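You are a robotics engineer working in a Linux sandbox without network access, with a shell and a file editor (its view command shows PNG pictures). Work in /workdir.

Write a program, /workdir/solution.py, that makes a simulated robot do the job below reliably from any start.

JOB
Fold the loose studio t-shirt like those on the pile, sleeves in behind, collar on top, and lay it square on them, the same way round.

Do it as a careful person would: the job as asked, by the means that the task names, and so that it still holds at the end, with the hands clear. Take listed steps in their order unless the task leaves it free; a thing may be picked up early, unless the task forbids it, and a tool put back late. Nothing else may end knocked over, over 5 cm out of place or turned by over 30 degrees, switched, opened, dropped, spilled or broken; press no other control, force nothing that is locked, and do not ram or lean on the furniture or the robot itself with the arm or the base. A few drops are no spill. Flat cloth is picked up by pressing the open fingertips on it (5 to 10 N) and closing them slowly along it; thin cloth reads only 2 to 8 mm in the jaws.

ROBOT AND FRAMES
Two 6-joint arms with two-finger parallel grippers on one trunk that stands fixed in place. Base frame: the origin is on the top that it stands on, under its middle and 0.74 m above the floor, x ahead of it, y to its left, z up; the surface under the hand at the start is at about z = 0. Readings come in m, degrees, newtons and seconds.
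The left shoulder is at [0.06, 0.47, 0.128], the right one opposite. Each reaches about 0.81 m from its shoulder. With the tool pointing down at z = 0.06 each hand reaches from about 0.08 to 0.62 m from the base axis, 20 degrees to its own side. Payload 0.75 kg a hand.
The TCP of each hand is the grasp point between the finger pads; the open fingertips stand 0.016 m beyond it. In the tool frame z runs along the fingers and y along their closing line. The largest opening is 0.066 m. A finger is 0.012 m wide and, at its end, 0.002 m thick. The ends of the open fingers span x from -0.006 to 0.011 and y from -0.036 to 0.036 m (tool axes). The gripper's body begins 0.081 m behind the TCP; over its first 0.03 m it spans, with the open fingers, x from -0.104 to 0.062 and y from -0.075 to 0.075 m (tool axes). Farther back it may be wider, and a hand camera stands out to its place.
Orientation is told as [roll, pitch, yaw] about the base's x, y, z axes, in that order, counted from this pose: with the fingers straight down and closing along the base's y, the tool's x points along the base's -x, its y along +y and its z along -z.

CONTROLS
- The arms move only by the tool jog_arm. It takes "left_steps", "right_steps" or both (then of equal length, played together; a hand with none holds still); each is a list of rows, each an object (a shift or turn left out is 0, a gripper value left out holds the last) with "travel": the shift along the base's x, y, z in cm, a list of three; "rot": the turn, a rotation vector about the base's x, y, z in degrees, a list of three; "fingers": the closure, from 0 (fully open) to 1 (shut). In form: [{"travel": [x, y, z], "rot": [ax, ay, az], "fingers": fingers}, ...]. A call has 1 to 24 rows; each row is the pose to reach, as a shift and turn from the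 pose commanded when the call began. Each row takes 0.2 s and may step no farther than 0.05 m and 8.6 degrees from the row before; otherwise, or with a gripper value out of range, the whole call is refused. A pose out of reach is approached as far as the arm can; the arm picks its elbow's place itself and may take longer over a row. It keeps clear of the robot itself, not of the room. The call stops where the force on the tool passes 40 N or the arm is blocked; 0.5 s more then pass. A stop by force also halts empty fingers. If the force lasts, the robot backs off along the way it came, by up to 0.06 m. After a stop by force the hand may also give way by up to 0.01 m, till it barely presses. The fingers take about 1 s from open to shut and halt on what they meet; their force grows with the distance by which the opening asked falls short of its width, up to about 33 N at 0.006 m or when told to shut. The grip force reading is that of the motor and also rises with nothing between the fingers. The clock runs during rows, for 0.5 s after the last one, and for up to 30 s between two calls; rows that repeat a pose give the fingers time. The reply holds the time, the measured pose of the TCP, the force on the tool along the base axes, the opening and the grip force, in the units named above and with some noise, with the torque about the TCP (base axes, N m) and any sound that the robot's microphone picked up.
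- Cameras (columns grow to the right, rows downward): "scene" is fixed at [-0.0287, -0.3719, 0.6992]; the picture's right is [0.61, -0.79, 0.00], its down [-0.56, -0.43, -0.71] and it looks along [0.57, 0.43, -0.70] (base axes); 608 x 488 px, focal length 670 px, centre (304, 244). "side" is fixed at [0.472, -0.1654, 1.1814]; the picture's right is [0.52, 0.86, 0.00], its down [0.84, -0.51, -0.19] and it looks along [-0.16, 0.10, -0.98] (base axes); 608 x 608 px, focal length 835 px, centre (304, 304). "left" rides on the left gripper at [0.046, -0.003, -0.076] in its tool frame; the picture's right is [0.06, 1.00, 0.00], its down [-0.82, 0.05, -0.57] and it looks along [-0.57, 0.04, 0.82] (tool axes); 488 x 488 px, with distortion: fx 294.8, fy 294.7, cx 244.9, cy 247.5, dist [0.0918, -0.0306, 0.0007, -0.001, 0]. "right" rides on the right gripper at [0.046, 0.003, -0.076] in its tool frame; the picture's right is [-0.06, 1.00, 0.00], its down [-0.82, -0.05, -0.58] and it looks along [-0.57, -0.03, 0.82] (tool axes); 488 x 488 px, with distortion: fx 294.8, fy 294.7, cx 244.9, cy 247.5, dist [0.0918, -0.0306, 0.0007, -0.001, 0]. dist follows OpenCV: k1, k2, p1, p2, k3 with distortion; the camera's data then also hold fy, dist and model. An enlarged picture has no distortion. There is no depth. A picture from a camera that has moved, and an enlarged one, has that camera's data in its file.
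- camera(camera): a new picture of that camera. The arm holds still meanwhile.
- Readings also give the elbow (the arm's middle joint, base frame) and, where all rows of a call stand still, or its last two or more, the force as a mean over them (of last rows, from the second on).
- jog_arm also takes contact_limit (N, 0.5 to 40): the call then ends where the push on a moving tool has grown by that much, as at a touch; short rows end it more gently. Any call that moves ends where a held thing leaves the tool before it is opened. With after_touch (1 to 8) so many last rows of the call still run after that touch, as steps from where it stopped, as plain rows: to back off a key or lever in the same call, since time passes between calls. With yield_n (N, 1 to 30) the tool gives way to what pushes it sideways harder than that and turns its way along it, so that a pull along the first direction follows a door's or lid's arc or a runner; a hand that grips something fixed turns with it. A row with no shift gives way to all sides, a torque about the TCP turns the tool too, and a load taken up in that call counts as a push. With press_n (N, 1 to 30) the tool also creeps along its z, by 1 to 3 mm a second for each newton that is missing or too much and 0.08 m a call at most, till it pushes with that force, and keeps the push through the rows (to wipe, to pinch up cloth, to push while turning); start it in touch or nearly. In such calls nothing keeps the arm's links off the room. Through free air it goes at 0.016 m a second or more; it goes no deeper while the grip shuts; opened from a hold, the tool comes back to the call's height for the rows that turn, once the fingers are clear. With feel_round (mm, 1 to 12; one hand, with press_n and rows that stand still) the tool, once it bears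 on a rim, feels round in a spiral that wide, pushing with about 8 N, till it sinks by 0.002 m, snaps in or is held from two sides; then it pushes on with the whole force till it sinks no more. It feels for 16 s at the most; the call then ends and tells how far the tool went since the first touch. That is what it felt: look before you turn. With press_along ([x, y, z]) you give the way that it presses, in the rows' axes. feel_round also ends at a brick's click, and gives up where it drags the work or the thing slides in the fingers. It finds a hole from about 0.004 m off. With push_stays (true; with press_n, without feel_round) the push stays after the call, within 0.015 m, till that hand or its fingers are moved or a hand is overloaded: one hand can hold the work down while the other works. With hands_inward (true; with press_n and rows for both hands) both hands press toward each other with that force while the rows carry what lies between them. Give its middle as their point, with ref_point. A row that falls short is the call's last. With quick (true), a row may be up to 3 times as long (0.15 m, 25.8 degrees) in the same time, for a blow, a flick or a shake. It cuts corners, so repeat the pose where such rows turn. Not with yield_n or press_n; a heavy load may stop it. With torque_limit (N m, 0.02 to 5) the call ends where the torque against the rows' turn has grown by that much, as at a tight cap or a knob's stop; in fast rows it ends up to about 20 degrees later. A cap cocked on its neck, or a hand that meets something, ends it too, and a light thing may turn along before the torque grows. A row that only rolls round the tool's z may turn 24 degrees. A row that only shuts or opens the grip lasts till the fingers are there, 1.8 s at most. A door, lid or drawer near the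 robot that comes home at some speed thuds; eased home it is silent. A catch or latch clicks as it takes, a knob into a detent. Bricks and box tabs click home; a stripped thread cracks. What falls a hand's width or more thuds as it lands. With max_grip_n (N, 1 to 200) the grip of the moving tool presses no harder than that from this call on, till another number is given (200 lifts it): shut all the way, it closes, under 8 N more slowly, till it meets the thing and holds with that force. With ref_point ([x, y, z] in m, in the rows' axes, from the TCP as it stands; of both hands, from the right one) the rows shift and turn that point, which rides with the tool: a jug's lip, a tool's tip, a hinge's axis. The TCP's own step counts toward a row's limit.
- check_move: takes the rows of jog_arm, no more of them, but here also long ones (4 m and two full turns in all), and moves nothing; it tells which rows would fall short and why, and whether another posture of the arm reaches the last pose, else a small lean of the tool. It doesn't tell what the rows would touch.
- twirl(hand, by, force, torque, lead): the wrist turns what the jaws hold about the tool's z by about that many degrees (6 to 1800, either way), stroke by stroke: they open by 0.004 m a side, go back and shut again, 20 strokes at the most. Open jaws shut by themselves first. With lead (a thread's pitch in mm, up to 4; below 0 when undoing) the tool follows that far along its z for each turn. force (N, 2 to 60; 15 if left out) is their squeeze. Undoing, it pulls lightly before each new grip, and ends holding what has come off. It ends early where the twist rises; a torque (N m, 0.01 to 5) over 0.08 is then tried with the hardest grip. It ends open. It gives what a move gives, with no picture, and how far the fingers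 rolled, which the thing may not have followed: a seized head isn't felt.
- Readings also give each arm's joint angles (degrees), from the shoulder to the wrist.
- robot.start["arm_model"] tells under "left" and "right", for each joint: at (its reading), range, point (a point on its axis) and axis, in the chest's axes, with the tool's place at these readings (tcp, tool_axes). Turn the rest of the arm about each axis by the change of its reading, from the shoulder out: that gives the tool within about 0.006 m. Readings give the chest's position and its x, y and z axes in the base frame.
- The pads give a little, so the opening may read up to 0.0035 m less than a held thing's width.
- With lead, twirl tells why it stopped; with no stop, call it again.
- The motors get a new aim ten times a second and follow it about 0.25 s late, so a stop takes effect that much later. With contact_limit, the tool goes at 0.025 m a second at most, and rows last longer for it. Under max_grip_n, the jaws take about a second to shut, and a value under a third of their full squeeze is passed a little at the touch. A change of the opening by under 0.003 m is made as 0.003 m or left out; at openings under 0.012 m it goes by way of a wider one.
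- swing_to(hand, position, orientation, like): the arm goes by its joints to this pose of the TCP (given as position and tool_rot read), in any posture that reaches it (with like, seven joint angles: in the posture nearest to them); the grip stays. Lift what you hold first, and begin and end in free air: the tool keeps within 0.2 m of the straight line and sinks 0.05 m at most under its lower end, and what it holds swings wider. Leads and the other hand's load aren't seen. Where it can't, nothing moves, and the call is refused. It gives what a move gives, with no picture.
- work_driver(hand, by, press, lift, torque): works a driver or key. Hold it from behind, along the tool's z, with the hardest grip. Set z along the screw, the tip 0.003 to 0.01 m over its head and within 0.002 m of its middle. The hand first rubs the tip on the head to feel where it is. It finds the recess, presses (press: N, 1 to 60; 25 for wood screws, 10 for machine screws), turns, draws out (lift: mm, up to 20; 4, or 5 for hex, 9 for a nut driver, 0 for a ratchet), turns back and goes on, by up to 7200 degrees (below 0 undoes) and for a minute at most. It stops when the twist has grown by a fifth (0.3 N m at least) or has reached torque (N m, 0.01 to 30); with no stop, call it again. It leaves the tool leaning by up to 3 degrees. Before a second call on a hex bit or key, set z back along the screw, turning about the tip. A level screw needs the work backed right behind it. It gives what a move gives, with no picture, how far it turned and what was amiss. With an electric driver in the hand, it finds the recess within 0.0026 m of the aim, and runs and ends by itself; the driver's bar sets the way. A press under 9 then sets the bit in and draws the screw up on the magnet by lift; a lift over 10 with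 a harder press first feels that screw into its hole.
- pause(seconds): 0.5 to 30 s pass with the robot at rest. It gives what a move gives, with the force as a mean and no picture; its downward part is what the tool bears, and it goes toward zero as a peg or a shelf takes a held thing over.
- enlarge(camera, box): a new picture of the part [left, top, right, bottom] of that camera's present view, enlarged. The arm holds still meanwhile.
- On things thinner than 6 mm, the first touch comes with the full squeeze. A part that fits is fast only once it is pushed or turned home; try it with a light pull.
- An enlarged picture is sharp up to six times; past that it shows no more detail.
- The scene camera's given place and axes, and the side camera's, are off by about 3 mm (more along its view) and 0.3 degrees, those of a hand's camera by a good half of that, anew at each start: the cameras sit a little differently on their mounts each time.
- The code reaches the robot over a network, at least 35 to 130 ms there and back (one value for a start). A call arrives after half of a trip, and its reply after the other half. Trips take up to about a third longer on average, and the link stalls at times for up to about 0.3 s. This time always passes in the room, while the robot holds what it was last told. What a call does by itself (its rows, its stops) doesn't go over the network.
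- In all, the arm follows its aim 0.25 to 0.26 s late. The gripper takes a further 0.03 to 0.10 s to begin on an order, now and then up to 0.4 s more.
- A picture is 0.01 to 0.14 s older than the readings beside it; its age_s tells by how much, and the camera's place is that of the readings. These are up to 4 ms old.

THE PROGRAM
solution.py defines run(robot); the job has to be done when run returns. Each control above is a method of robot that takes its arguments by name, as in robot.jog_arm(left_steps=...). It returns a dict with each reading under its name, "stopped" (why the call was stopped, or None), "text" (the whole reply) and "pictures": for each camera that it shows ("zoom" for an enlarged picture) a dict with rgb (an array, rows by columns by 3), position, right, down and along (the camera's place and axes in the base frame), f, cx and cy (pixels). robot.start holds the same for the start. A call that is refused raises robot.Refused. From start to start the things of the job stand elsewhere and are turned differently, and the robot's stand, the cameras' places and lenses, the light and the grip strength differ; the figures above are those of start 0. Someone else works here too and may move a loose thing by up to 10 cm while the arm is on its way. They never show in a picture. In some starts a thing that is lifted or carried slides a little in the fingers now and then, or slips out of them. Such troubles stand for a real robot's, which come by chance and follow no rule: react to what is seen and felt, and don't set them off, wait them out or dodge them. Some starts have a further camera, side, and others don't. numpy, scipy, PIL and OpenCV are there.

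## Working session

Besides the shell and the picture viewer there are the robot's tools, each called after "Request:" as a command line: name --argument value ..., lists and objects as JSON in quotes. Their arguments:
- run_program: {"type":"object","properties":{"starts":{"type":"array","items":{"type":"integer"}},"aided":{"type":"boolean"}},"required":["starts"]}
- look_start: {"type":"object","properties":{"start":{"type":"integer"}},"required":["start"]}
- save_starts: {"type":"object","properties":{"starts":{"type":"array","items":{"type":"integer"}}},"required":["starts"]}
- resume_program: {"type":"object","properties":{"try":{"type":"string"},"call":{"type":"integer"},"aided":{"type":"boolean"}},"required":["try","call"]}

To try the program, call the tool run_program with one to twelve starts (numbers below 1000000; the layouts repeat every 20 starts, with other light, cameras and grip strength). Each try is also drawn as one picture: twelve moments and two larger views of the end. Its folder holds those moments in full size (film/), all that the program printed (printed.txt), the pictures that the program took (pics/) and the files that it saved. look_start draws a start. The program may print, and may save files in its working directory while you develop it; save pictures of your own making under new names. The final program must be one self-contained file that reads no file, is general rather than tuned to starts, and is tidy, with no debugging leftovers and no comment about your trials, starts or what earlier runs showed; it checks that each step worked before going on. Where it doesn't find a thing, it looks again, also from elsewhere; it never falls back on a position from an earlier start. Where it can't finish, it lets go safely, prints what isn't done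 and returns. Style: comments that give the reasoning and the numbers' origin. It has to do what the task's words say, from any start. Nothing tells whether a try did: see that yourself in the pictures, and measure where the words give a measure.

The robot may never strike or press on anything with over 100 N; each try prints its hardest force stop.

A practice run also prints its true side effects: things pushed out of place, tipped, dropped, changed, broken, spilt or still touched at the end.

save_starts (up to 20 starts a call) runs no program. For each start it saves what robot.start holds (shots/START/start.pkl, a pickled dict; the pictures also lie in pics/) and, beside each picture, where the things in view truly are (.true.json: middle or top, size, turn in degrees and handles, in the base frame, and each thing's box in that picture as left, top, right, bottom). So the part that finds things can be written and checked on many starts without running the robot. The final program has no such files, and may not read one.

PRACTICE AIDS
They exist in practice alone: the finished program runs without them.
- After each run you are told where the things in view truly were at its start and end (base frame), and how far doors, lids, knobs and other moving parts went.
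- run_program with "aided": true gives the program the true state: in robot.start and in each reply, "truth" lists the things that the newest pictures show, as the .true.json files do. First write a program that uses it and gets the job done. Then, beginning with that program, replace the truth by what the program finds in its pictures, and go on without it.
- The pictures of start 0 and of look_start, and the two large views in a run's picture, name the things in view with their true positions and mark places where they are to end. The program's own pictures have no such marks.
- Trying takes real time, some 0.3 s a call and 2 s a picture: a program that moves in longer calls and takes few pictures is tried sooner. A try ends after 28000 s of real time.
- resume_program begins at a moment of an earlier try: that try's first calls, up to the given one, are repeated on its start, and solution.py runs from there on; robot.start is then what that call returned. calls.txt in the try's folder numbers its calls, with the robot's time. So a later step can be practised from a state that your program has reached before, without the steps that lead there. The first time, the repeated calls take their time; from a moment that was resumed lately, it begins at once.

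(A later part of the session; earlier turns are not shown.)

View /workdir/view/piles.png

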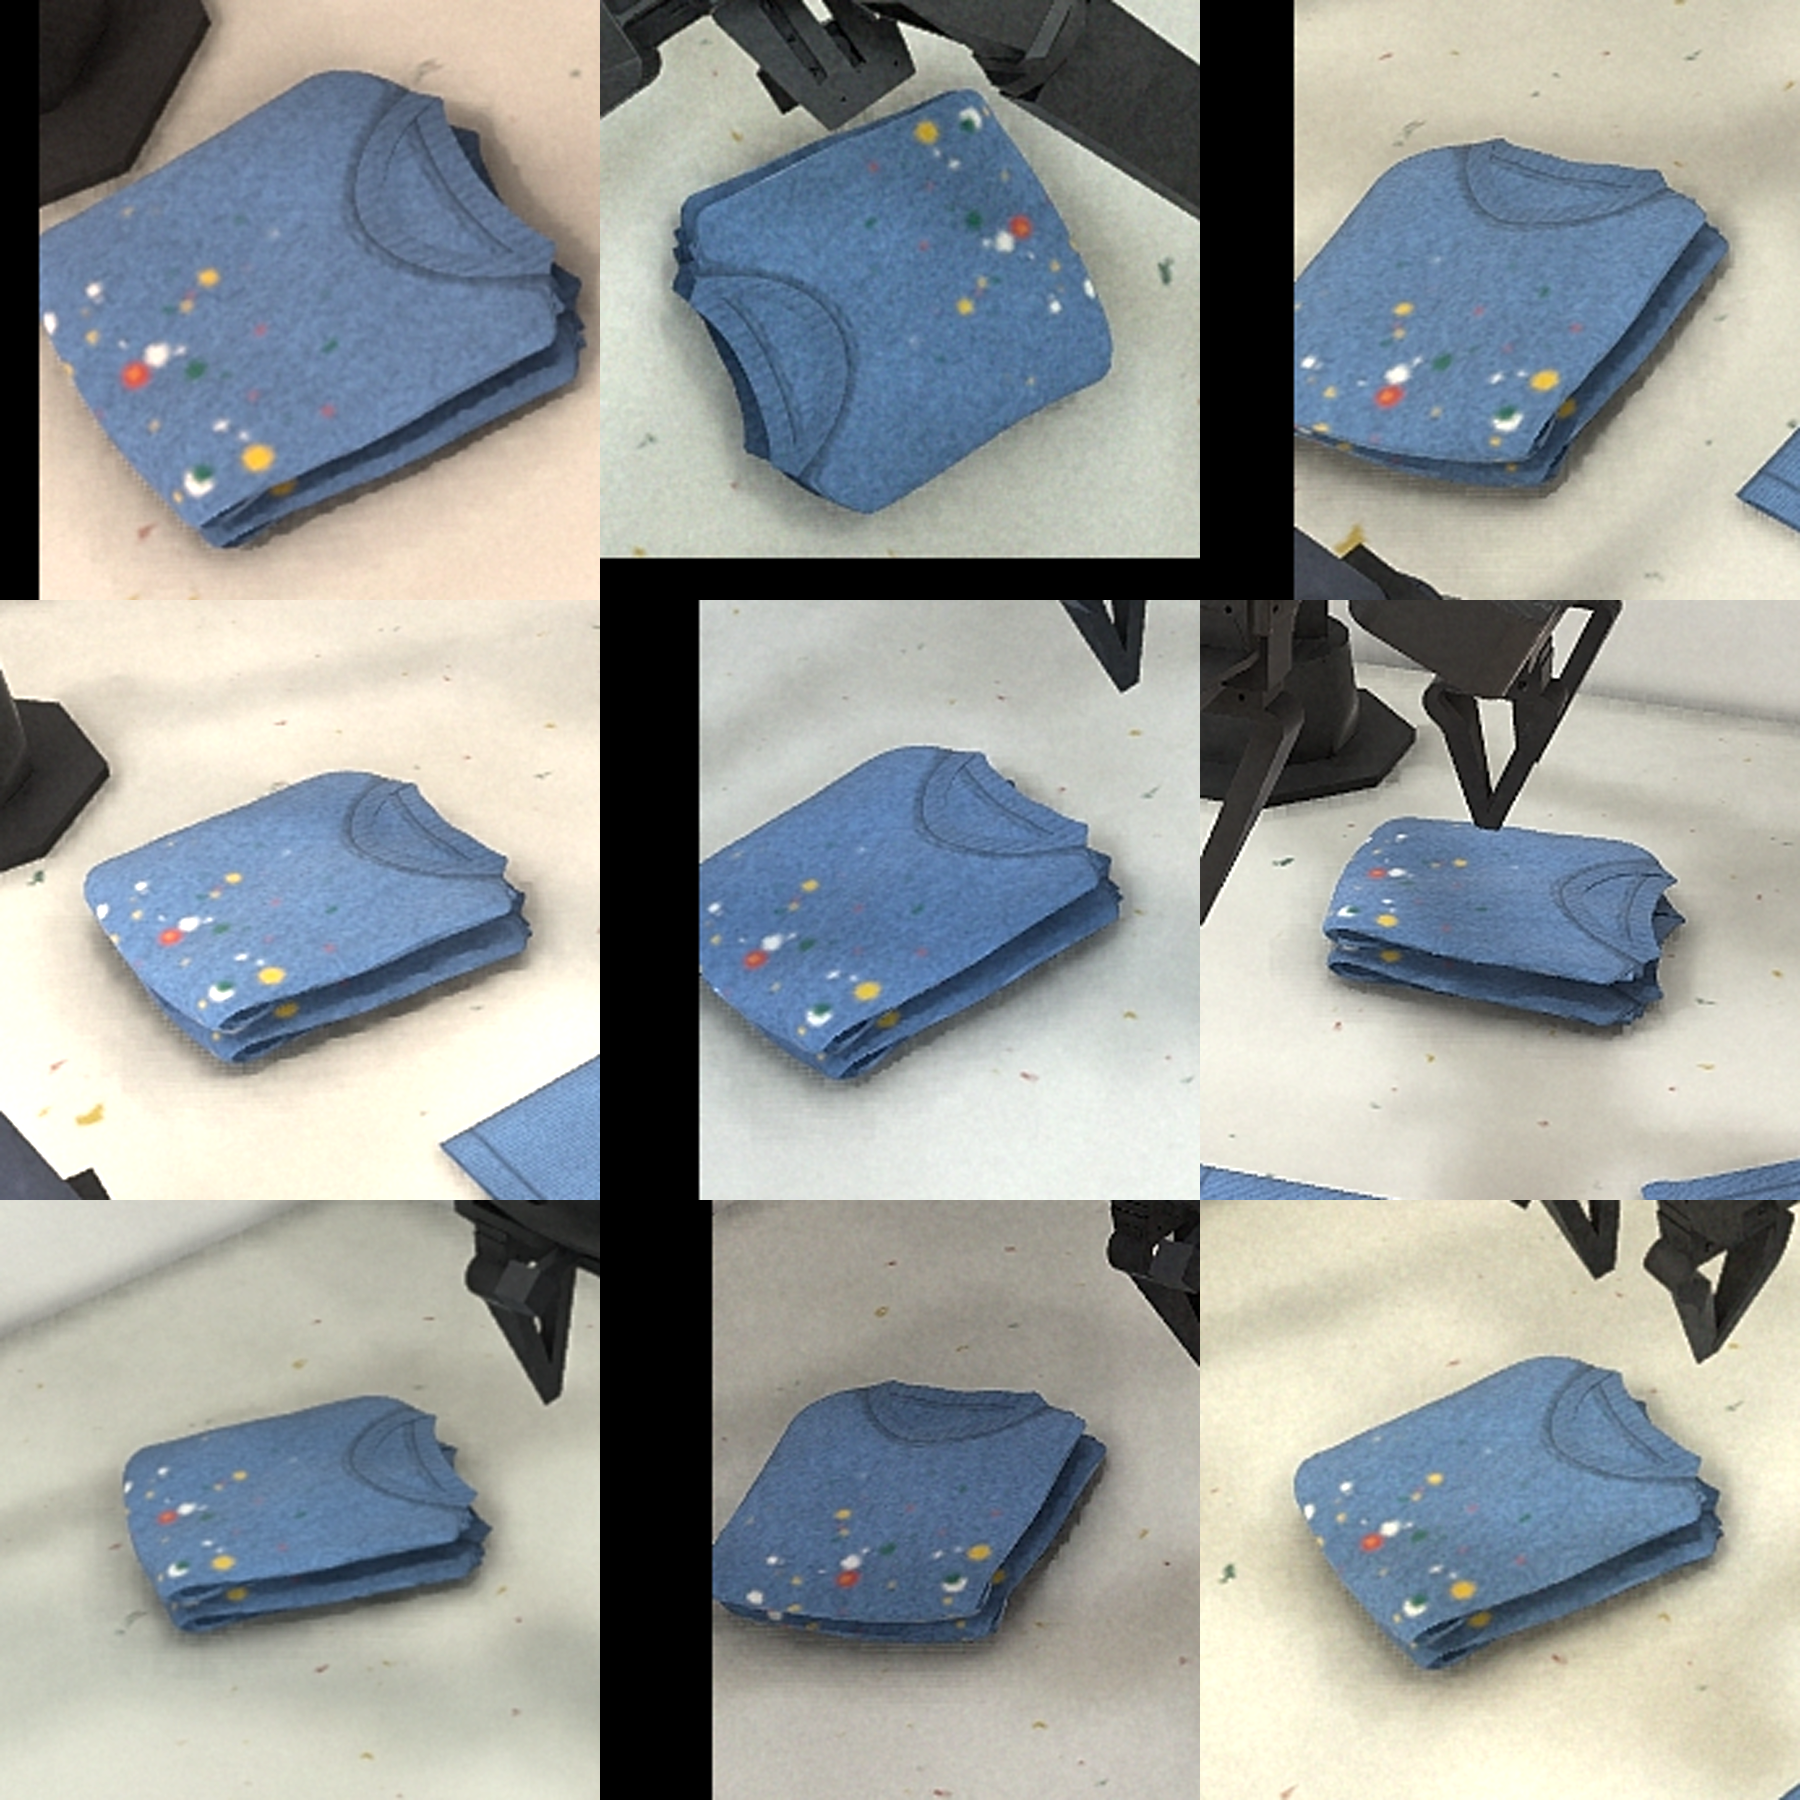

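```bash
mkdir -p /workdir/dev && cd /workdir/dev && cat > lib0.py <<'E'
import time, pickle
import numpy as np, cv2
from scipy.spatial.transform import Rotation as Rot, Slerp
np.set_printoptions(precision=4, suppress=True, linewidth=200)
R0 = np.diag([-1., 1., -1.])
H = ('left', 'right')
def rpy(r, p, y): return Rot.from_euler('xyz', [r, p, y], degrees=True).as_matrix() @ R0
def rv(v): return Rot.from_rotvec(v, degrees=True).as_matrix()
def tool(yaw=0, lean=0, toward=0):
    """fingers lean by `lean` degrees toward the compass direction `toward`"""
    t = np.radians(toward)
    return rv(lean * np.array([np.sin(t), -np.cos(t), 0])) @ rpy(0, 0, yaw)
class Bot:
    def __init__(s, robot):
        s.r = robot; s.last = robot.start; s.t0 = time.time()
        s.cp = {h: s.pos(h) for h in H}; s.cR = {h: s.rot(h) for h in H}
        s.log = []
    def pos(s, h): return np.array(s.last[h + '_position'], float)
    def rot(s, h): return rpy(*s.last[h + '_tool_rot'])
    def show(s, tag=''):
        l = s.last
        print(f"[{tag}] clock {l['clock']} stopped {l['stopped']}")
        for h in H:
            print('   ', h, 'p', s.pos(h), 'cmd-p', s.cp[h] - s.pos(h), 'rot', l[h + '_tool_rot'], 'F', l[h + '_contact_force'], 'w', l[h + '_grip_width'], 'gf', l[h + '_grasp_force'])
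    def rows(s, path, **kw):
        """path: {hand: [(p,R,f)...]}"""
        n = len(next(iter(path.values())))
        for a in range(0, n, 24):
            args = {}
            for h, P in path.items():
                L = []
                for p, R, f in P[a:a + 24]:
                    row = {'travel': [float(x) for x in (p - s.cp[h]) * 100], 'rot': [float(x) for x in Rot.from_matrix(R @ s.cR[h].T).as_rotvec(degrees=True)]}
                    if f is not None: row['fingers'] = float(f)
                    L.append(row)
                args[h + '_steps'] = L
            s.last = s.r.jog_arm(**args, **kw)
            for h, P in path.items():
                s.cp[h], s.cR[h] = P[a:a + 24][-1][:2]
            if s.last['stopped']:
                print('STOP', s.last['stopped'])
                for h in path: s.cp[h], s.cR[h] = s.pos(h), s.rot(h)
                return False
        return True
    def move(s, step=0.04, **tg):
        """tg: hand=[(p,R,f), ...] waypoints"""
        kw = {k: tg.pop(k) for k in list(tg) if k not in H}
        tg = {h: (w if isinstance(w, list) else [w]) for h, w in tg.items()}
        path = {h: [] for h in tg}
        cur = {h: (s.cp[h], s.cR[h]) for h in tg}
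        for i in range(len(next(iter(tg.values())))):
            n = 1; W = {}
            for h in tg:
                p, R, f = tg[h][i]
                p = cur[h][0] if p is None else np.array(p, float); R = cur[h][1] if R is None else R
                W[h] = (p, R, f)
                ang = np.degrees(Rot.from_matrix(R @ cur[h][1].T).magnitude())
                n = max(n, int(np.ceil(np.linalg.norm(p - cur[h][0]) / step - 1e-6)), int(np.ceil(ang / 8.3)))
            for h in tg:
                p, R, f = W[h]
                d = Rot.from_matrix(R @ cur[h][1].T).as_rotvec(degrees=True)
                for k in range(1, n + 1):
                    path[h].append((cur[h][0] + (p - cur[h][0]) * k / n, rv(d * k / n) @ cur[h][1], f))
                cur[h] = (p, R)
        return s.rows(path, **kw)
    def fingers(s, vals, hands=H, **kw):
        return s.rows({h: [(s.cp[h], s.cR[h], v) for v in vals] for h in hands}, **kw)
    def pic(s, cam):
        r = s.r.camera(camera=cam)
        s.picreply = r
        return r['pictures'][cam]
def truth(rep):
    return rep.get('truth')
E
cat > e1.py <<'E'
def run(robot):
    b = Bot(robot)
    print(robot.start['truth'])
    T = [t for t in robot.start['truth'] if 'own_corners' in t][0] if isinstance(robot.start['truth'], list) else None
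    c = np.array(T['own_corners'])[:, :2]
    o = (c[0] + c[1]) / 2; v = (c[0] - c[1]) / np.linalg.norm(c[0] - c[1]); u = np.array([v[1], -v[0]])
    yaw = np.degrees(np.arctan2(u[1], u[0]))
    P = lambda a, w, z: np.r_[o + a * u + w * v, z]
    b.show('start')
    t = time.time()
    b.move(left=(P(0.03, 0.11, 0.05), tool(yaw), 0), right=(P(0.03, -0.11, 0.05), tool(yaw), 0)); b.show('above'); print(time.time() - t, b.last['text'], list(b.last))
    b.pic('left'); b.pic('right')
    b.move(left=(P(0.03, 0.11, 0.025), None, 0), right=(P(0.03, -0.11, 0.025), None, 0)); b.show('near')
    b.fingers([0] * 6, press_n=7); b.show('press'); print(b.last['text'])
    b.pic('left'); b.pic('right')
    b.fingers(list(np.linspace(0.1, 1, 10)) + [1, 1], press_n=7); b.show('closed'); print(b.last['text'])
    b.pic('left'); b.pic('right'); b.pic('side')
    b.move(left=(P(0.05, 0.11, 0.12), None, None), right=(P(0.05, -0.11, 0.12), None, None)); b.show('lift')
    b.pic('left'); b.pic('right'); b.pic('side'); b.pic('scene')
    b.move(left=(P(0.15, 0.11, 0.42), None, None), right=(P(0.15, -0.11, 0.42), None, None)); b.show('lift')
    b.pic('left'); b.pic('right'); b.pic('side'); b.pic('scene')
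    print(b.picreply['truth'])
    print(time.time() - t)
E
cat > mk.sh <<'E'
#!/bin/bash
cd /workdir/dev; cat "$@" > /workdir/solution.py; python3 -m py_compile /workdir/solution.py && echo built; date
E
chmod +x mk.sh; ./mk.sh lib0.py e1.py
```

```text
built
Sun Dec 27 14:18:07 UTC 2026
```

Request:
run_program --starts '[4]' --aided true

```text
start 4: the program ran to its end; ended at 13 s after 21 calls; force stops 0; side effects: smock is still touched; picture: runs/002_start4/film.png
truly, at the start (base frame, m): blue studio t-shirt middle [0.379, -0.144, 0.002], its own corners (two of the hem, then the upper outer ends) [[0.163, -0.008, 0.002], [0.185, -0.309, 0.002], [0.496, -0.366, 0.003], [0.463, 0.093, 0.003]], the middle of its top edge [0.558, -0.13, 0.002], 100% lying open; folded blue t-shirt middle [0.168, 0.162, 0.03], turned -70.0 degrees; folded blue t-shirt middle [0.175, 0.161, 0.01], turned -73.0 degrees
truly, at the end (base frame, m): blue studio t-shirt middle [0.33, -0.17, 0.071], its own corners (two of the hem, then the upper outer ends) [[0.209, -0.042, 0.181], [0.242, -0.269, 0.204], [0.394, -0.385, 0.001], [0.355, 0.056, 0.003]], the middle of its top edge [0.468, -0.16, 0.002], 65% lying open; folded blue t-shirt middle [0.168, 0.162, 0.03], turned -70.0 degrees; folded blue t-shirt middle [0.175, 0.161, 0.01], turned -73.0 degrees
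e commanded pose is now the measured one
    left p [ 0.1973 -0.0472  0.0183] cmd-p [0. 0. 0.] rot [-1.7, -0.8, 4.4] F [0.8, -3.5, 2.8] w 0.0079 gf 2.0
    right p [ 0.2104 -0.2631  0.0184] cmd-p [0. 0. 0.] rot [1.0, -1.0, 3.9] F [-1.4, 1.5, 3.6] w 0.0072 gf 5.1
clock: 9.1
left_position: [0.1973, -0.0472, 0.0183]
left_tool_rot: [-1.7, -0.8, 4.4]
left_contact_force: [0.8, -3.5, 2.8]
left_mean force: [0.33, -1.95, 7.91]
left_wrist_torque: [0.07, 0.04, 0.0]
left_grip_width: 0.0079
left_grasp_force: 2.0
left_joint angles: [75.3, 41.7, 0.0, 66.7, -0.5, 69.8, 79.8]
left_elbow: [0.1222, 0.234, 0.3119]
right_position: [0.2104, -0.2631, 0.0184]
right_tool_rot: [1.0, -1.0, 3.9]
right_contact_force: [-1.4, 1.5, 3.6]
right_mean force: [0.0, 2.61, 8.98]
right_wrist_torque: [0.06, -0.02, -0.04]
right_grip_width: 0.0072
right_grasp_force: 5.1
right_joint angles: [54.0, -3.7, 0.0, 139.0, 0.0, 43.3, 50.1]
right_elbow: [0.0839, -0.4371, 0.4308]
left joints allow a turn about the tool's z of: [250.0, -90.0]
right joints allow a turn about the tool's z of: [120.0, -220.0]
chest position: [0.0, 0.0001, 0.1278]
chest axes: [[1.0, 0.0, 0.0], [0.0, 1.0, 0.0], [0.0, 0.0, 1.0]]
stopped in row 9 (left hand): the held thing left the tool; the commanded pose is now the measured one
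[lift] clock 11.1 stopped None
    left p [ 0.2131 -0.0485  0.1059] cmd-p [0.0027 0.0034 0.0141] rot [-0.5, -0.3, 4.1] F [1.4, -2.4, -0.4] w 0.0072 gf 1.8
    right p [ 0.2309 -0.2635  0.1118] cmd-p [ 0.001  -0.0011  0.0082] rot [0.6, -0.1, 3.9] F [0.4, 3.8, -2.4] w 0.0068 gf 2.1
[lift] clock 12.9 stopped None
    left p [ 0.2393 -0.0487  0.2042] cmd-p [0.0763 0.0108 0.2158] rot [-2.6, -0.9, 4.2] F [-0.7, -0.6, 0.1] w 0.0072 gf 1.7
    right p [ 0.2687 -0.2613  0.2303] cmd-p [0.0629 0.004  0.1897] rot [1.5, -0.9, 4.1] F [-2.6, 0.1, -2.8] w 0.0068 gf 1.7
[{'name': 'blue studio t-shirt', 'centre': [0.33, -0.17, 0.071], 'corners': [[0.344, 0.062, 0.003], [0.209, -0.042, 0.181], [0.383, -0.39, 0.002], [0.49, -0.208, 0.002]], 'top_z': 0.238, 'own_corners': [[0.209, -0.042, 0.181], [0.242, -0.269, 0.204], [0.394, -0.385, 0.001], [0.355, 0.056, 0.003]], 'lies_open': 0.65, 'neck': [0.468, -0.16, 0.002]}, {'name': 'folded blue t-shirt', 'centre': [0.168, 0.162, 0.03], 'size': [0.18, 0.199, 0.02], 'yaw': -70.0, 'tilt': 0, 'foot_top_z': [0.02, 0.041]}, {'name': 'folded blue t-shirt', 'centre': [0.175, 0.161, 0.01], 'size': [0.18, 0.199, 0.02], 'yaw': -73.0, 'tilt': 0, 'foot_top_z': [-0.002, 0.022]}]
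95.00370168685913
```

```bash
cd /workdir; ls -R runs | head -80; cat runs/002_start4/calls.txt; cat runs/002_start4/printed.txt | cut -c1-260 | head -120
```

```text
runs:
002_start4

runs/002_start4:
calls.txt
film
film.png
pics
printed.txt
solution.py

runs/002_start4/film:
00_0s.png
01_0s.png
02_9s.png
03_9s.png
04_9s.png
05_11s.png
06_11s.png
07_13s.png
08_13s.png
09_13s.png
10_13s.png
11_13s.png

runs/002_start4/pics:
000_left.json
000_left.png
000_right.json
000_right.png
000_scene.json
000_scene.png
000_side.json
000_side.png
002_left.json
002_left.png
003_right.json
003_right.png
006_left.json
006_left.png
007_right.json
007_right.png
010_left.json
010_left.png
011_right.json
011_right.png
012_side.json
012_side.png
014_left.json
014_left.png
015_right.json
015_right.png
016_side.json
016_side.png
017_scene.json
017_scene.png
019_left.json
019_left.png
020_right.json
020_right.png
021_side.json
021_side.png
022_scene.json
022_scene.png
1 2.0 s jog_arm
2 2.1 s camera
3 2.2 s camera
4 3.0 s jog_arm
5 4.8 s jog_arm
6 4.8 s camera
7 4.9 s camera
8 9.1 s jog_arm
9 9.2 s camera
10 9.2 s camera
11 9.3 s camera
12 11.1 s jog_arm
13 11.2 s camera
14 11.3 s camera
15 11.4 s camera
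16 11.5 s camera
17 12.9 s jog_arm
18 12.9 s camera
19 13.0 s camera
20 13.1 s camera
21 13.2 s camera
[{'name': 'blue studio t-shirt', 'centre': [0.379, -0.144, 0.002], 'corners': [[0.463, 0.093, 0.003], [0.163, -0.008, 0.002], [0.185, -0.309, 0.002], [0.496, -0.366, 0.003]], 'top_z': 0.009, 'own_corners': [[0.163, -0.008, 0.002], [0.185, -0.309, 0.002], [0.49
[start] clock 0.0 stopped None
    left p [0.3502 0.0548 0.2058] cmd-p [0. 0. 0.] rot [0.7, 0.4, -0.1] F [0.8, -0.1, -0.7] w 0.0659 gf 0.1
    right p [ 0.3145 -0.2759  0.2844] cmd-p [0. 0. 0.] rot [-0.4, 0.4, 0.1] F [0.5, 0.4, -0.4] w 0.0659 gf 0.0
[above] clock 2.0 stopped None
    left p [ 0.1962 -0.0404  0.0556] cmd-p [-0.0003 -0.0062 -0.0056] rot [0.1, -0.5, 4.0] F [-1.7, 4.0, 0.8] w 0.0659 gf 0.0
    right p [ 0.2117 -0.2673  0.0584] cmd-p [ 0.0002  0.0013 -0.0084] rot [0.5, -0.7, 4.0] F [-0.3, -0.4, 1.8] w 0.0659 gf 0.0
2.3893558979034424 clock: 2.0
left_position: [0.1962, -0.0404, 0.0556]
left_tool_rot: [0.1, -0.5, 4.0]
left_contact_force: [-1.7, 4.0, 0.8]
left_wrist_torque: [0.11, 0.05, 0.01]
left_grip_width: 0.0659
left_grasp_force: 0.0
left_joint angles: [75.2, 39.2, 0.0, 63.7, -0.5, 77.0, 79.3]
left_elbow: [0.1199, 0.2419, 0.3229]
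right_position: [0.2117, -0.2673, 0.0584]
right_tool_rot: [0.5, -0.7, 4.0]
right_contact_force: [-0.3, -0.4, 1.8]
right_wrist_torque: [-0.04, 0.02, -0.05]
right_grip_width: 0.0659
right_grasp_force: 0.0
right_joint angles: [53.3, -9.9, 0.0, 135.7, -0.1, 53.4, 49.3]
right_elbow: [0.064, -0.464, 0.434]
left joints allow a turn about the tool's z of: [250.0, -90.0]
right joints allow a turn about the tool's z of: [120.0, -220.0]
chest position: [0.0, 0.0001, 0.1278]
chest axes: [[1.0, 0.0, 0.0], [0.0, 1.0, 0.0], [0.0, 0.0, 1.0]] ['stopped', 'text', 'clock', 'left_position', 'left_tool_rot', 'left_contact_force', 'left_wrist_torque', 'left_grip_width', 'left_grasp_force', 'left_joint angles', 'left_elbow', 'right_position'
[near] clock 3.0 stopped None
    left p [ 0.1965 -0.0431  0.034 ] cmd-p [-0.0006 -0.0035 -0.009 ] rot [-0.6, -0.7, 4.0] F [0.8, -0.2, 0.9] w 0.0659 gf 0.0
    right p [ 0.2112 -0.2661  0.0321] cmd-p [ 0.0007  0.0001 -0.0071] rot [0.6, -0.7, 4.1] F [0.8, 0.4, 1.9] w 0.0659 gf 0.1
[press] clock 4.8 stopped None
    left p [ 0.1967 -0.044   0.018 ] cmd-p [-0.0008 -0.0026  0.007 ] rot [-0.8, -0.7, 4.0] F [0.3, 1.8, 10.8] w 0.0659 gf 0.2
    right p [ 0.2113 -0.2658  0.0182] cmd-p [ 0.0006 -0.0002  0.0068] rot [0.6, -0.7, 4.1] F [0.2, -0.4, 4.1] w 0.0659 gf 0.0
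clock: 4.8
left_position: [0.1967, -0.044, 0.018]
left_tool_rot: [-0.8, -0.7, 4.0]
left_contact_force: [0.3, 1.8, 10.8]
left_mean force: [0.4, -0.81, 3.4]
left_wrist_torque: [0.4, 0.12, 0.01]
left_grip_width: 0.0659
left_grasp_force: 0.2
left_joint angles: [75.3, 41.7, 0.0, 66.6, -0.5, 70.8, 79.4]
left_elbow: [0.1222, 0.234, 0.3119]
right_position: [0.2113, -0.2658, 0.0182]
right_tool_rot: [0.6, -0.7, 4.1]
right_contact_force: [0.2, -0.4, 4.1]
right_mean force: [0.24, 0.22, 1.98]
right_wrist_torque: [-0.08, 0.11, -0.04]
right_grip_width: 0.0659
right_grasp_force: 0.0
right_joint angles: [53.5, -3.7, 0.0, 139.0, -0.1, 43.8, 49.5]
right_elbow: [0.084, -0.438, 0.4308]
left joints allow a turn about the tool's z of: [250.0, -90.0]
right joints allow a turn about the tool's z of: [120.0, -220.0]
chest position: [0.0, 0.0001, 0.1278]
chest axes: [[1.0, 0.0, 0.0001], [0.0, 1.0, 0.0], [-0.0001, 0.0, 1.0]]
STOP stopped in row 9 (left hand): the held thing left the tool; the commanded pose is now the measured one
[closed] clock 9.1 stopped stopped in row 9 (left hand): the held thing left the tool; the commanded pose is now the measured one
    left p [ 0.1973 -0.0472  0.0183] cmd-p [0. 0. 0.] rot [-1.7, -0.8, 4.4] F [0.8, -3.5, 2.8] w 0.0079 gf 2.0
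    right p [ 0.2104 -0.2631  0.0184] cmd-p [0. 0. 0.] rot [1.0, -1.0, 3.9] F [-1.4, 1.5, 3.6] w 0.0072 gf 5.1
clock: 9.1
left_position: [0.1973, -0.0472, 0.0183]
left_tool_rot: [-1.7, -0.8, 4.4]
left_contact_force: [0.8, -3.5, 2.8]
left_mean force: [0.33, -1.95, 7.91]
left_wrist_torque: [0.07, 0.04, 0.0]
left_grip_width: 0.0079
left_grasp_force: 2.0
left_joint angles: [75.3, 41.7, 0.0, 66.7, -0.5, 69.8, 79.8]
left_elbow: [0.1222, 0.234, 0.3119]
right_position: [0.2104, -0.2631, 0.0184]
right_tool_rot: [1.0, -1.0, 3.9]
right_contact_force: [-1.4, 1.5, 3.6]
right_mean force: [0.0, 2.61, 8.98]
right_wrist_torque: [0.06, -0.02, -0.04]
right_grip_width: 0.0072
right_grasp_force: 5.1
right_joint angles: [54.0, -3.7, 0.0, 139.0, 0.0, 43.3, 50.1]
right_elbow: [0.0839, -0.4371, 0.4308]
left joints allow a turn about the tool's z of: [250.0, -90.0]
right joints allow a turn about the tool's z of: [120.0, -220.0]
chest position: [0.0, 0.0001, 0.1278]
chest axes: [[1.0, 0.0, 0.0], [0.0, 1.0, 0.0], [0.0, 0.0, 1.0]]
stopped in row 9 (left hand): the held thing left the tool; the commanded pose is now the measured one
[lift] clock 11.1 stopped None
    left p [ 0.2131 -0.0485  0.1059] cmd-p [0.0027 0.0034 0.0141] rot [-0.5, -0.3, 4.1] F [1.4, -2.4, -0.4] w 0.0072 gf 1.8
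    right p [ 0.2309 -0.2635  0.1118] cmd-p [ 0.001  -0.0011  0.0082] rot [0.6, -0.1, 3.9] F [0.4, 3.8, -2.4] w 0.0068 gf 2.1
[lift] clock 12.9 stopped None
    left p [ 0.2393 -0.0487  0.2042] cmd-p [0.0763 0.0108 0.2158] rot [-2.6, -0.9, 4.2] F [-0.7, -0.6, 0.1] w 0.0072 gf 1.7
    right p [ 0.2687 -0.2613  0.2303] cmd-p [0.0629 0.004  0.1897] rot [1.5, -0.9, 4.1] F [-2.6, 0.1, -2.8] w 0.0068 gf 1.7
[{'name': 'blue studio t-shirt', 'centre': [0.33, -0.17, 0.071], 'corners': [[0.344, 0.062, 0.003], [0.209, -0.042, 0.181], [0.383, -0.39, 0.002], [0.49, -0.208, 0.002]], 'top_z': 0.238, 'own_corners': [[0.209, -0.042, 0.181], [0.242, -0.269, 0.204], [0.394, -
95.00370168685913
```

View /workdir/runs/002_start4/film.png

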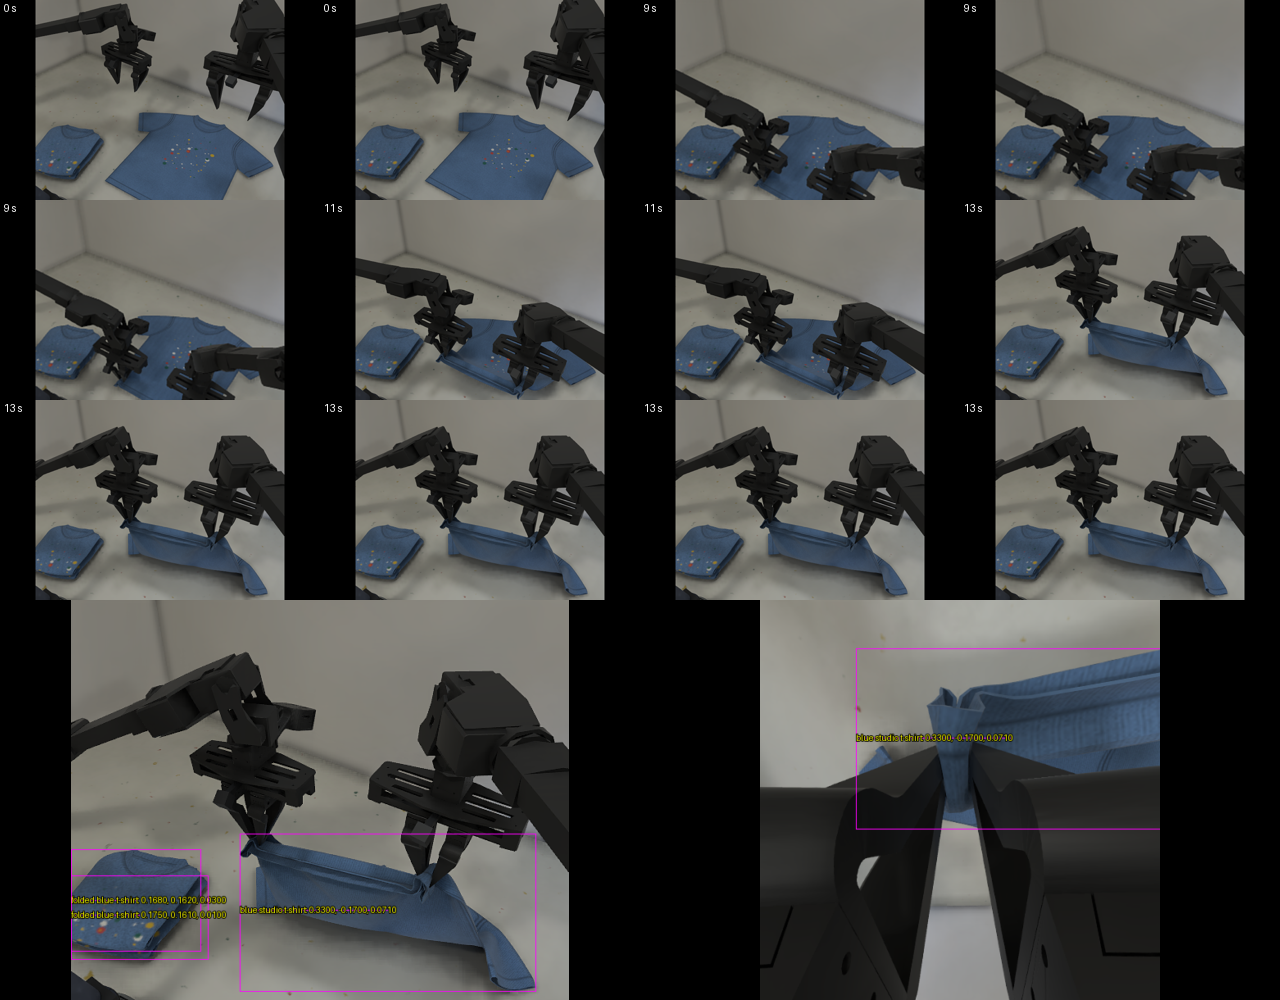

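```bash
cd /workdir; cat > dev/mont.py <<'E'
import sys,cv2,numpy as np,glob,os
def mont(files,out,cols=4,size=480,gain=1.3):
    ims=[]
    for f in files:
        im=cv2.imread(f); h,w=im.shape[:2]; s=size/max(h,w)
        im=cv2.resize(im,(int(w*s),int(h*s)),interpolation=cv2.INTER_AREA if s<1 else cv2.INTER_CUBIC)
        im=np.clip(im*gain,0,255).astype(np.uint8)
        c=np.zeros((size,size,3),np.uint8); c[:im.shape[0],:im.shape[1]]=im
        cv2.putText(c,os.path.basename(f)[:-4],(4,18),0,0.55,(0,255,255),2); ims.append(c)
    while len(ims)%cols: ims.append(np.zeros_like(ims[0]))
    cv2.imwrite(out,np.vstack([np.hstack(ims[i:i+cols]) for i in range(0,len(ims),cols)]))
if __name__=='__main__':
    run=sorted(glob.glob(f'/workdir/runs/{sys.argv[1]}*'))[-1]
    cols=int(sys.argv[2]); size=int(sys.argv[3])
    files=[]
    for pat in sys.argv[4:] or ['*']:
        files+=sorted(glob.glob(f'{run}/pics/{pat}.png')) if '/' not in pat else sorted(glob.glob(f'{run}/{pat}'))
    if not sys.argv[4:]: files=[f for f in files if not os.path.basename(f).startswith('000')]
    mont(files,'/workdir/view/m.png',cols,size); print(len(files))
E
python3 dev/mont.py 002 4 480
```

```text
15
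```

View /workdir/view/m.png

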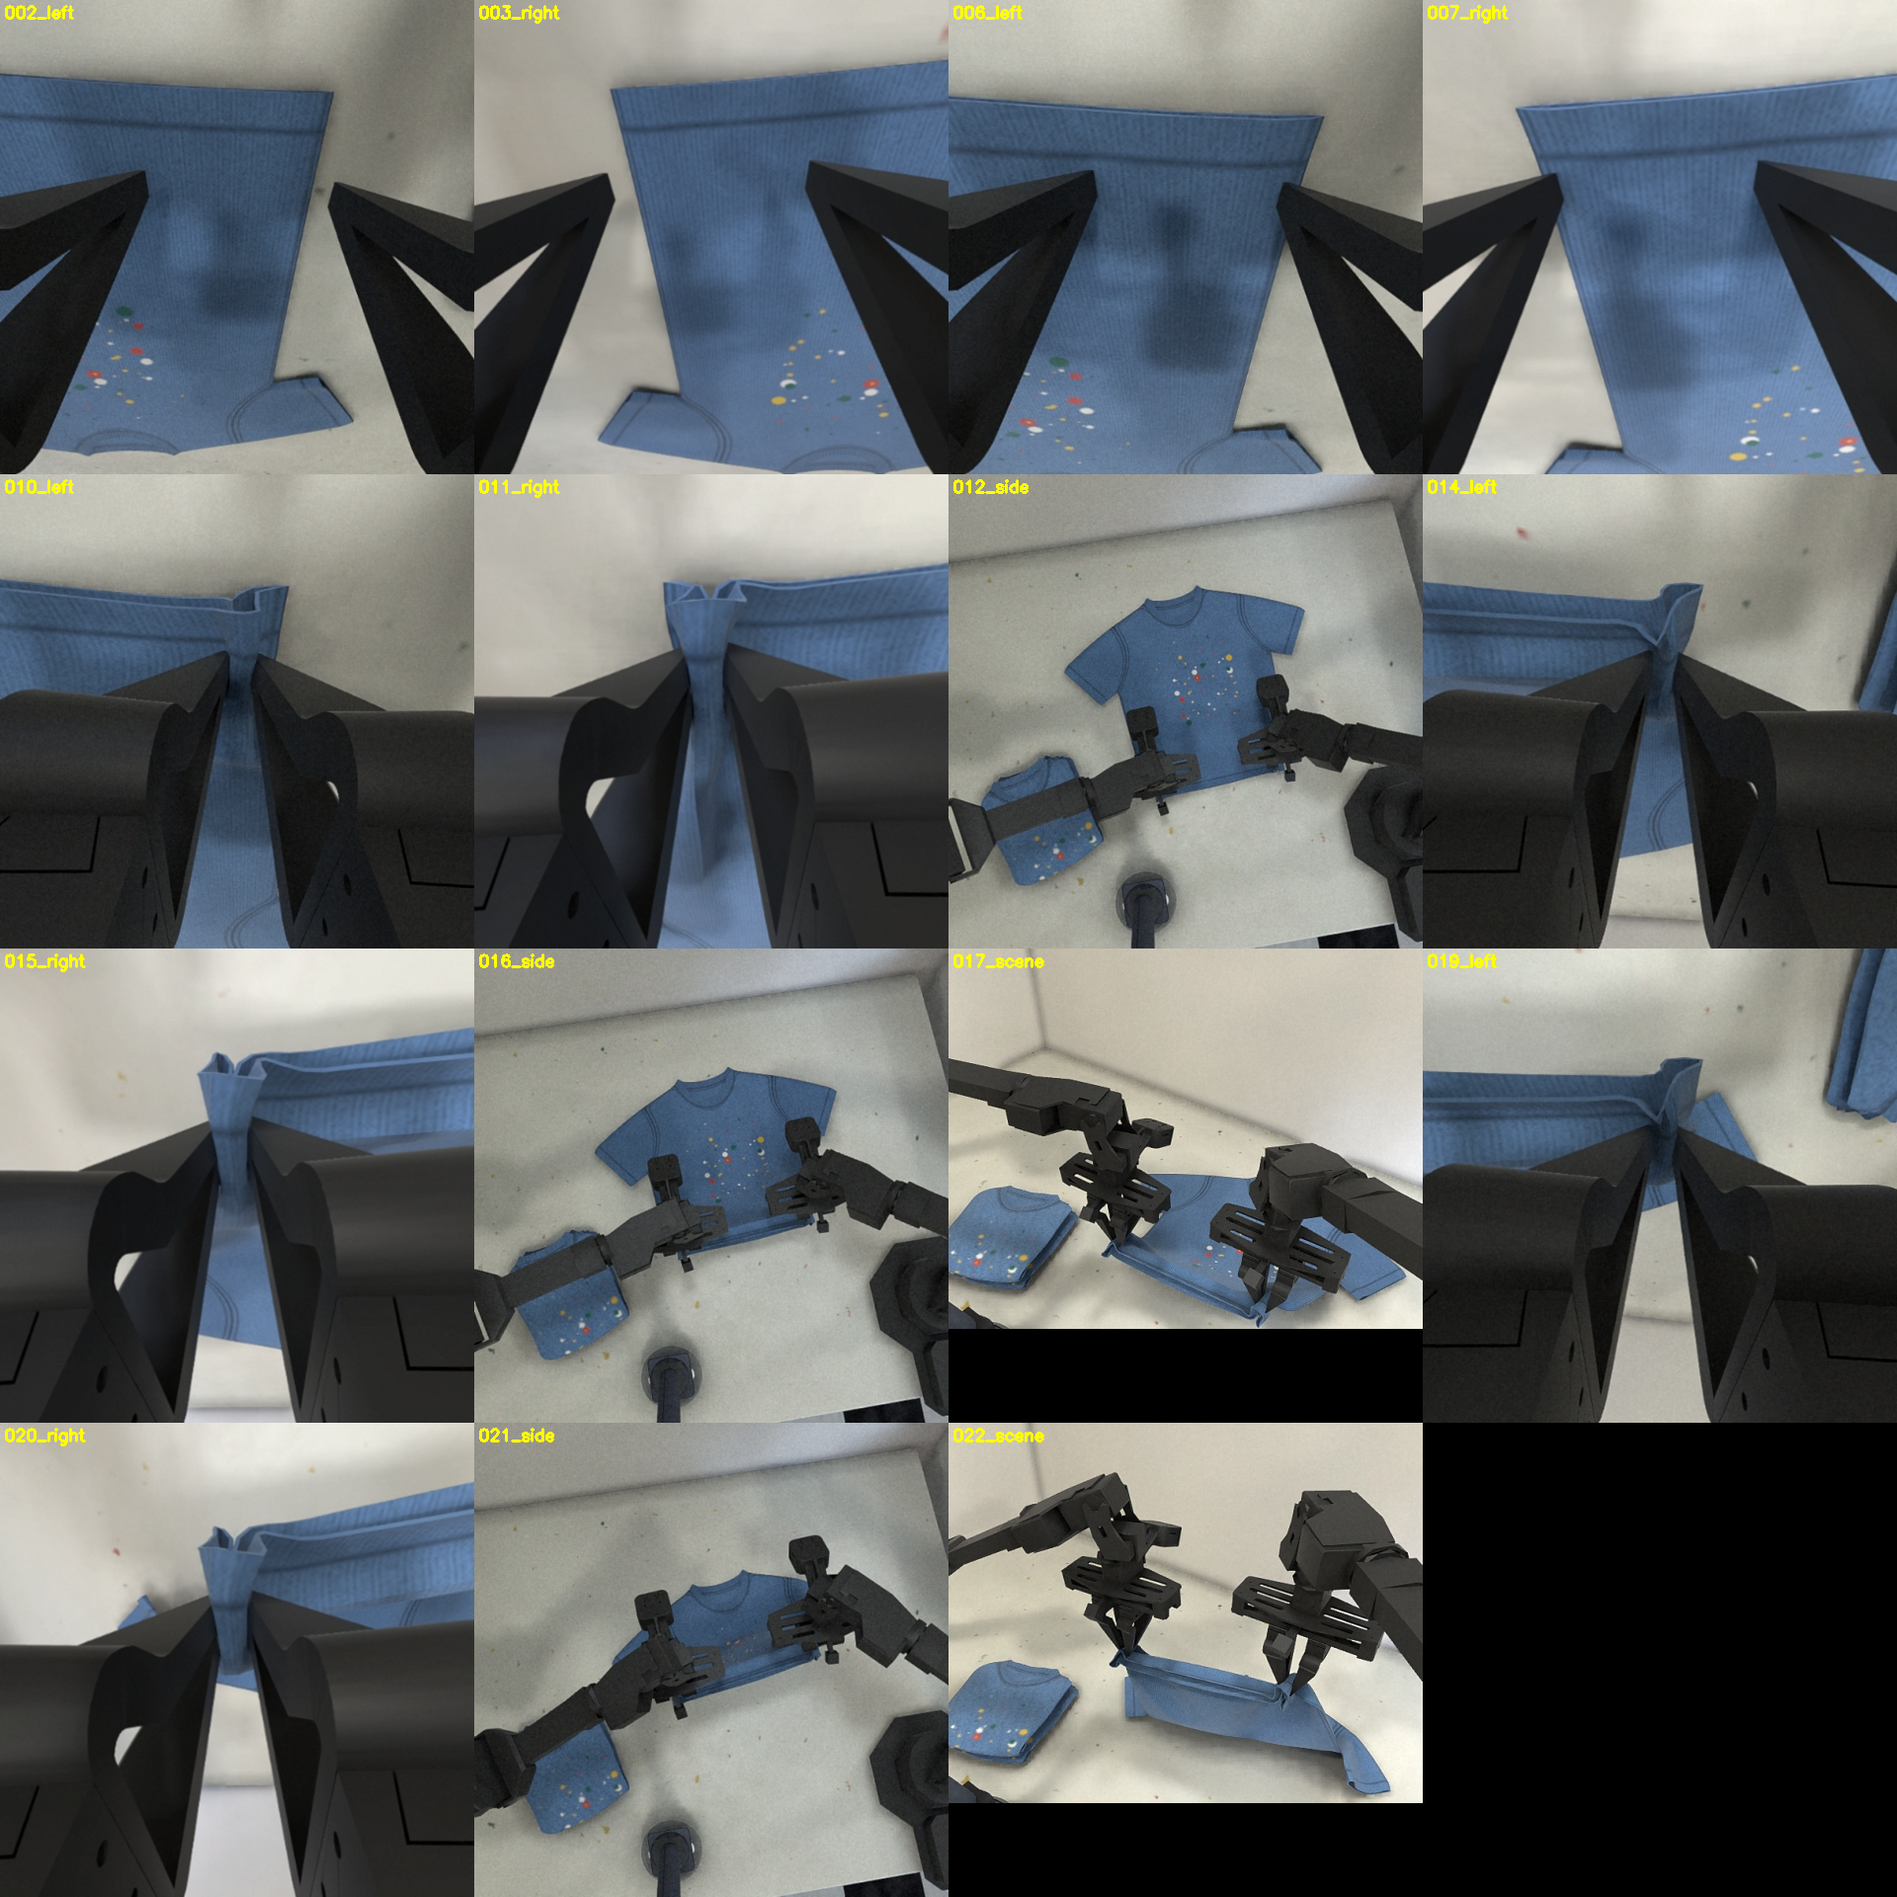

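```bash
cd /workdir/dev && cat > e2.py <<'E'
def run(robot):
    b = Bot(robot)
    b.show('start')
    t=time.time()
    up=np.array([0.1,0.007,0.3])
    rows=[{'travel':list(up*100*k/8)} for k in range(1,9)]
    print(robot.check_move(left_steps=rows,right_steps=rows)['text'])
    b.move(left=(b.cp['left']+up, None, 1), right=(b.cp['right']+up, None, 1)); b.show('lift')
    print([l for l in b.last['text'].split('\n') if not l.startswith(('left_','right_','chest'))], time.time()-t)
    b.pic('scene');b.pic('side')
E
./mk.sh lib0.py e2.py
```

```text
built
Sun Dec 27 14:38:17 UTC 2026
```

Request:
resume_program --try "002_start4" --call 16 --aided true

```text
start 4: the program ran to its end; ended at 13 s after 4 calls; force stops 0; side effects: smock is still touched; picture: runs/003_start4/film.png
truly, at the start (base frame, m): blue studio t-shirt middle [0.379, -0.144, 0.002], its own corners (two of the hem, then the upper outer ends) [[0.163, -0.008, 0.002], [0.185, -0.309, 0.002], [0.496, -0.366, 0.003], [0.463, 0.093, 0.003]], the middle of its top edge [0.558, -0.13, 0.002], 100% lying open; folded blue t-shirt middle [0.168, 0.162, 0.03], turned -70.0 degrees; folded blue t-shirt middle [0.175, 0.161, 0.01], turned -73.0 degrees
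truly, at the end (base frame, m): blue studio t-shirt middle [0.328, -0.169, 0.073], its own corners (two of the hem, then the upper outer ends) [[0.209, -0.043, 0.183], [0.244, -0.271, 0.204], [0.39, -0.382, 0.001], [0.351, 0.057, 0.003]], the middle of its top edge [0.464, -0.159, 0.002], 64% lying open; folded blue t-shirt middle [0.168, 0.162, 0.03], turned -70.0 degrees; folded blue t-shirt middle [0.175, 0.161, 0.01], turned -73.0 degrees
[start] clock 11.5 stopped None
    left p [ 0.2131 -0.0482  0.1062] cmd-p [0. 0. 0.] rot [-0.5, -0.3, 4.1] F [-0.5, -2.2, 0.6] w 0.0072 gf 1.9
    right p [ 0.2309 -0.2632  0.1119] cmd-p [0. 0. 0.] rot [0.6, -0.1, 3.9] F [-0.8, 2.8, -2.5] w 0.0068 gf 2.4
left hand would fall short: row 3, 4, 5, 6, 7, 8 (row 3: the arm is stretched; short by 0.036 m and 0.0 degrees; no clear posture reaches the last pose from here)
right hand would fall short: row 8 (row 8: joint 5 at its end (1 is at the shoulder); short by 0.021 m and 0.0 degrees; no clear posture reaches the last pose from here; it does with the tool turned by [30.0, 2.0, 1.0] degrees about the base axes)
[lift] clock 13.0 stopped None
    left p [ 0.2392 -0.0487  0.2045] cmd-p [0.0739 0.0075 0.2017] rot [-2.6, -0.8, 4.4] F [0.4, -1.6, -1.4] w 0.0032 gf 29.0
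    right p [ 0.2687 -0.2603  0.2302] cmd-p [0.0622 0.0041 0.1817] rot [1.4, -0.8, 4.1] F [-3.0, 1.4, -3.0] w 0.0032 gf 30.5
['clock: 13.0', 'left hand out of reach, approached as far as the arm can: row 3 (row 3: the arm is stretched; short by 0.036 m and 0.0 degrees)', "left joints allow a turn about the tool's z of: [250.0, -100.0]", "right joints allow a turn about the tool's z of: [130.0, -210.0]"] 12.615820407867432
```

```bash
cd /workdir/dev && cat > common.py <<'E'
import pickle,json,cv2,numpy as np,glob,os
np.set_printoptions(precision=4, suppress=True, linewidth=200)
def load(i):
    s=pickle.load(open(f'/workdir/shots/{i}/start.pkl','rb'))
    sh=None;piles={}
    for c in s['pictures']:
        for t in json.load(open(f'/workdir/shots/{i}/pics/000_{c}.true.json'))['things']:
            if 'own_corners' in t: sh=t
            elif 'size' in t: piles[t['centre'][2]]=t
    return s,sh,[piles[k] for k in sorted(piles)]
def loadpic(f):
    p=json.load(open(f[:-4]+'.json'))
    p={k:(np.array(v) if isinstance(v,list) else v) for k,v in p.items()}
    p['rgb']=cv2.imread(f)[:,:,::-1].copy(); return p
def frame(sh):
    c=np.array(sh['own_corners'])[:,:2]; n=np.array(sh['neck'][:2])
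    o=(c[0]+c[1])/2; d=(c[0]-c[1])+(c[3]-c[2]); v=d/np.linalg.norm(d); u=np.array([v[1],-v[0]])
    return o,u,v
def project(p,X):
    R=np.array([p['right'],p['down'],p['along']]); Y=(X-p['position'])@R.T
    x,y=Y[...,0]/Y[...,2],Y[...,1]/Y[...,2]
    if 'dist' in p:
        k1,k2,p1,p2,k3=p['dist']; r2=np.minimum(x*x+y*y,2.2); g=1+k1*r2+k2*r2*r2+k3*r2**3
        x,y=x*g+2*p1*x*y+p2*(r2+2*x*x),y*g+p1*(r2+2*y*y)+2*p2*x*y
    out=np.stack([x*p['f']+p['cx'],y*p.get('fy',p['f'])+p['cy']],-1)
    out[Y[...,2]<=0.01]=-1000
    return out
def ortho(p,o,u,v,ur,vr,res=0.001,z=0.002):
    a=np.arange(ur[1],ur[0],-res); b=np.arange(vr[1],vr[0],-res)
    A,B=np.meshgrid(a,b,indexing='ij')
    X=np.concatenate([o+A[...,None]*u+B[...,None]*v,np.full(A.shape+(1,),z)],-1)
    m=project(p,X).astype(np.float32)-0.5
    return cv2.remap(p['rgb'],m[...,0],m[...,1],cv2.INTER_CUBIC)
E
cat > t1.py <<'E'
from common import *
ims=[]
for i,c in [(13,'side'),(2,'side'),(11,'side'),(0,'left'),(0,'right'),(1,'right')]:
    s,sh,pl=load(i); o,u,v=frame(sh)
    im=ortho(s['pictures'][c],o,u,v,(-0.05,0.45),(-0.3,0.3))[:,:,::-1].copy()
    im=np.clip(im*1.4,0,255).astype(np.uint8)
    for q in sh['own_corners']+[sh['neck']]:
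        d=np.array(q[:2])-o; cv2.circle(im,(int(round((0.3-d@v)*1000)),int(round((0.45-d@u)*1000))),3,(0,0,255),1)
        if i==13: print(d@u,d@v)
    for k in range(0,600,50): im[:,k]=im[:,k]*0.8
    for k in range(0,500,50): im[k]=im[k]*0.8
    ims.append(im[:500,:600])
cv2.imwrite('/workdir/view/m.png',np.vstack([np.hstack(ims[:3]),np.hstack(ims[3:])]))
E
python3 t1.py
```

```text
-0.0002645911299947814 0.1506193214416196
0.0002645911299947814 -0.1506193214416196
0.30545174779930995 -0.23029867512937796
0.3059809300592995 0.2300150439428823
0.38527291708031614 -0.0001713605085077848
```

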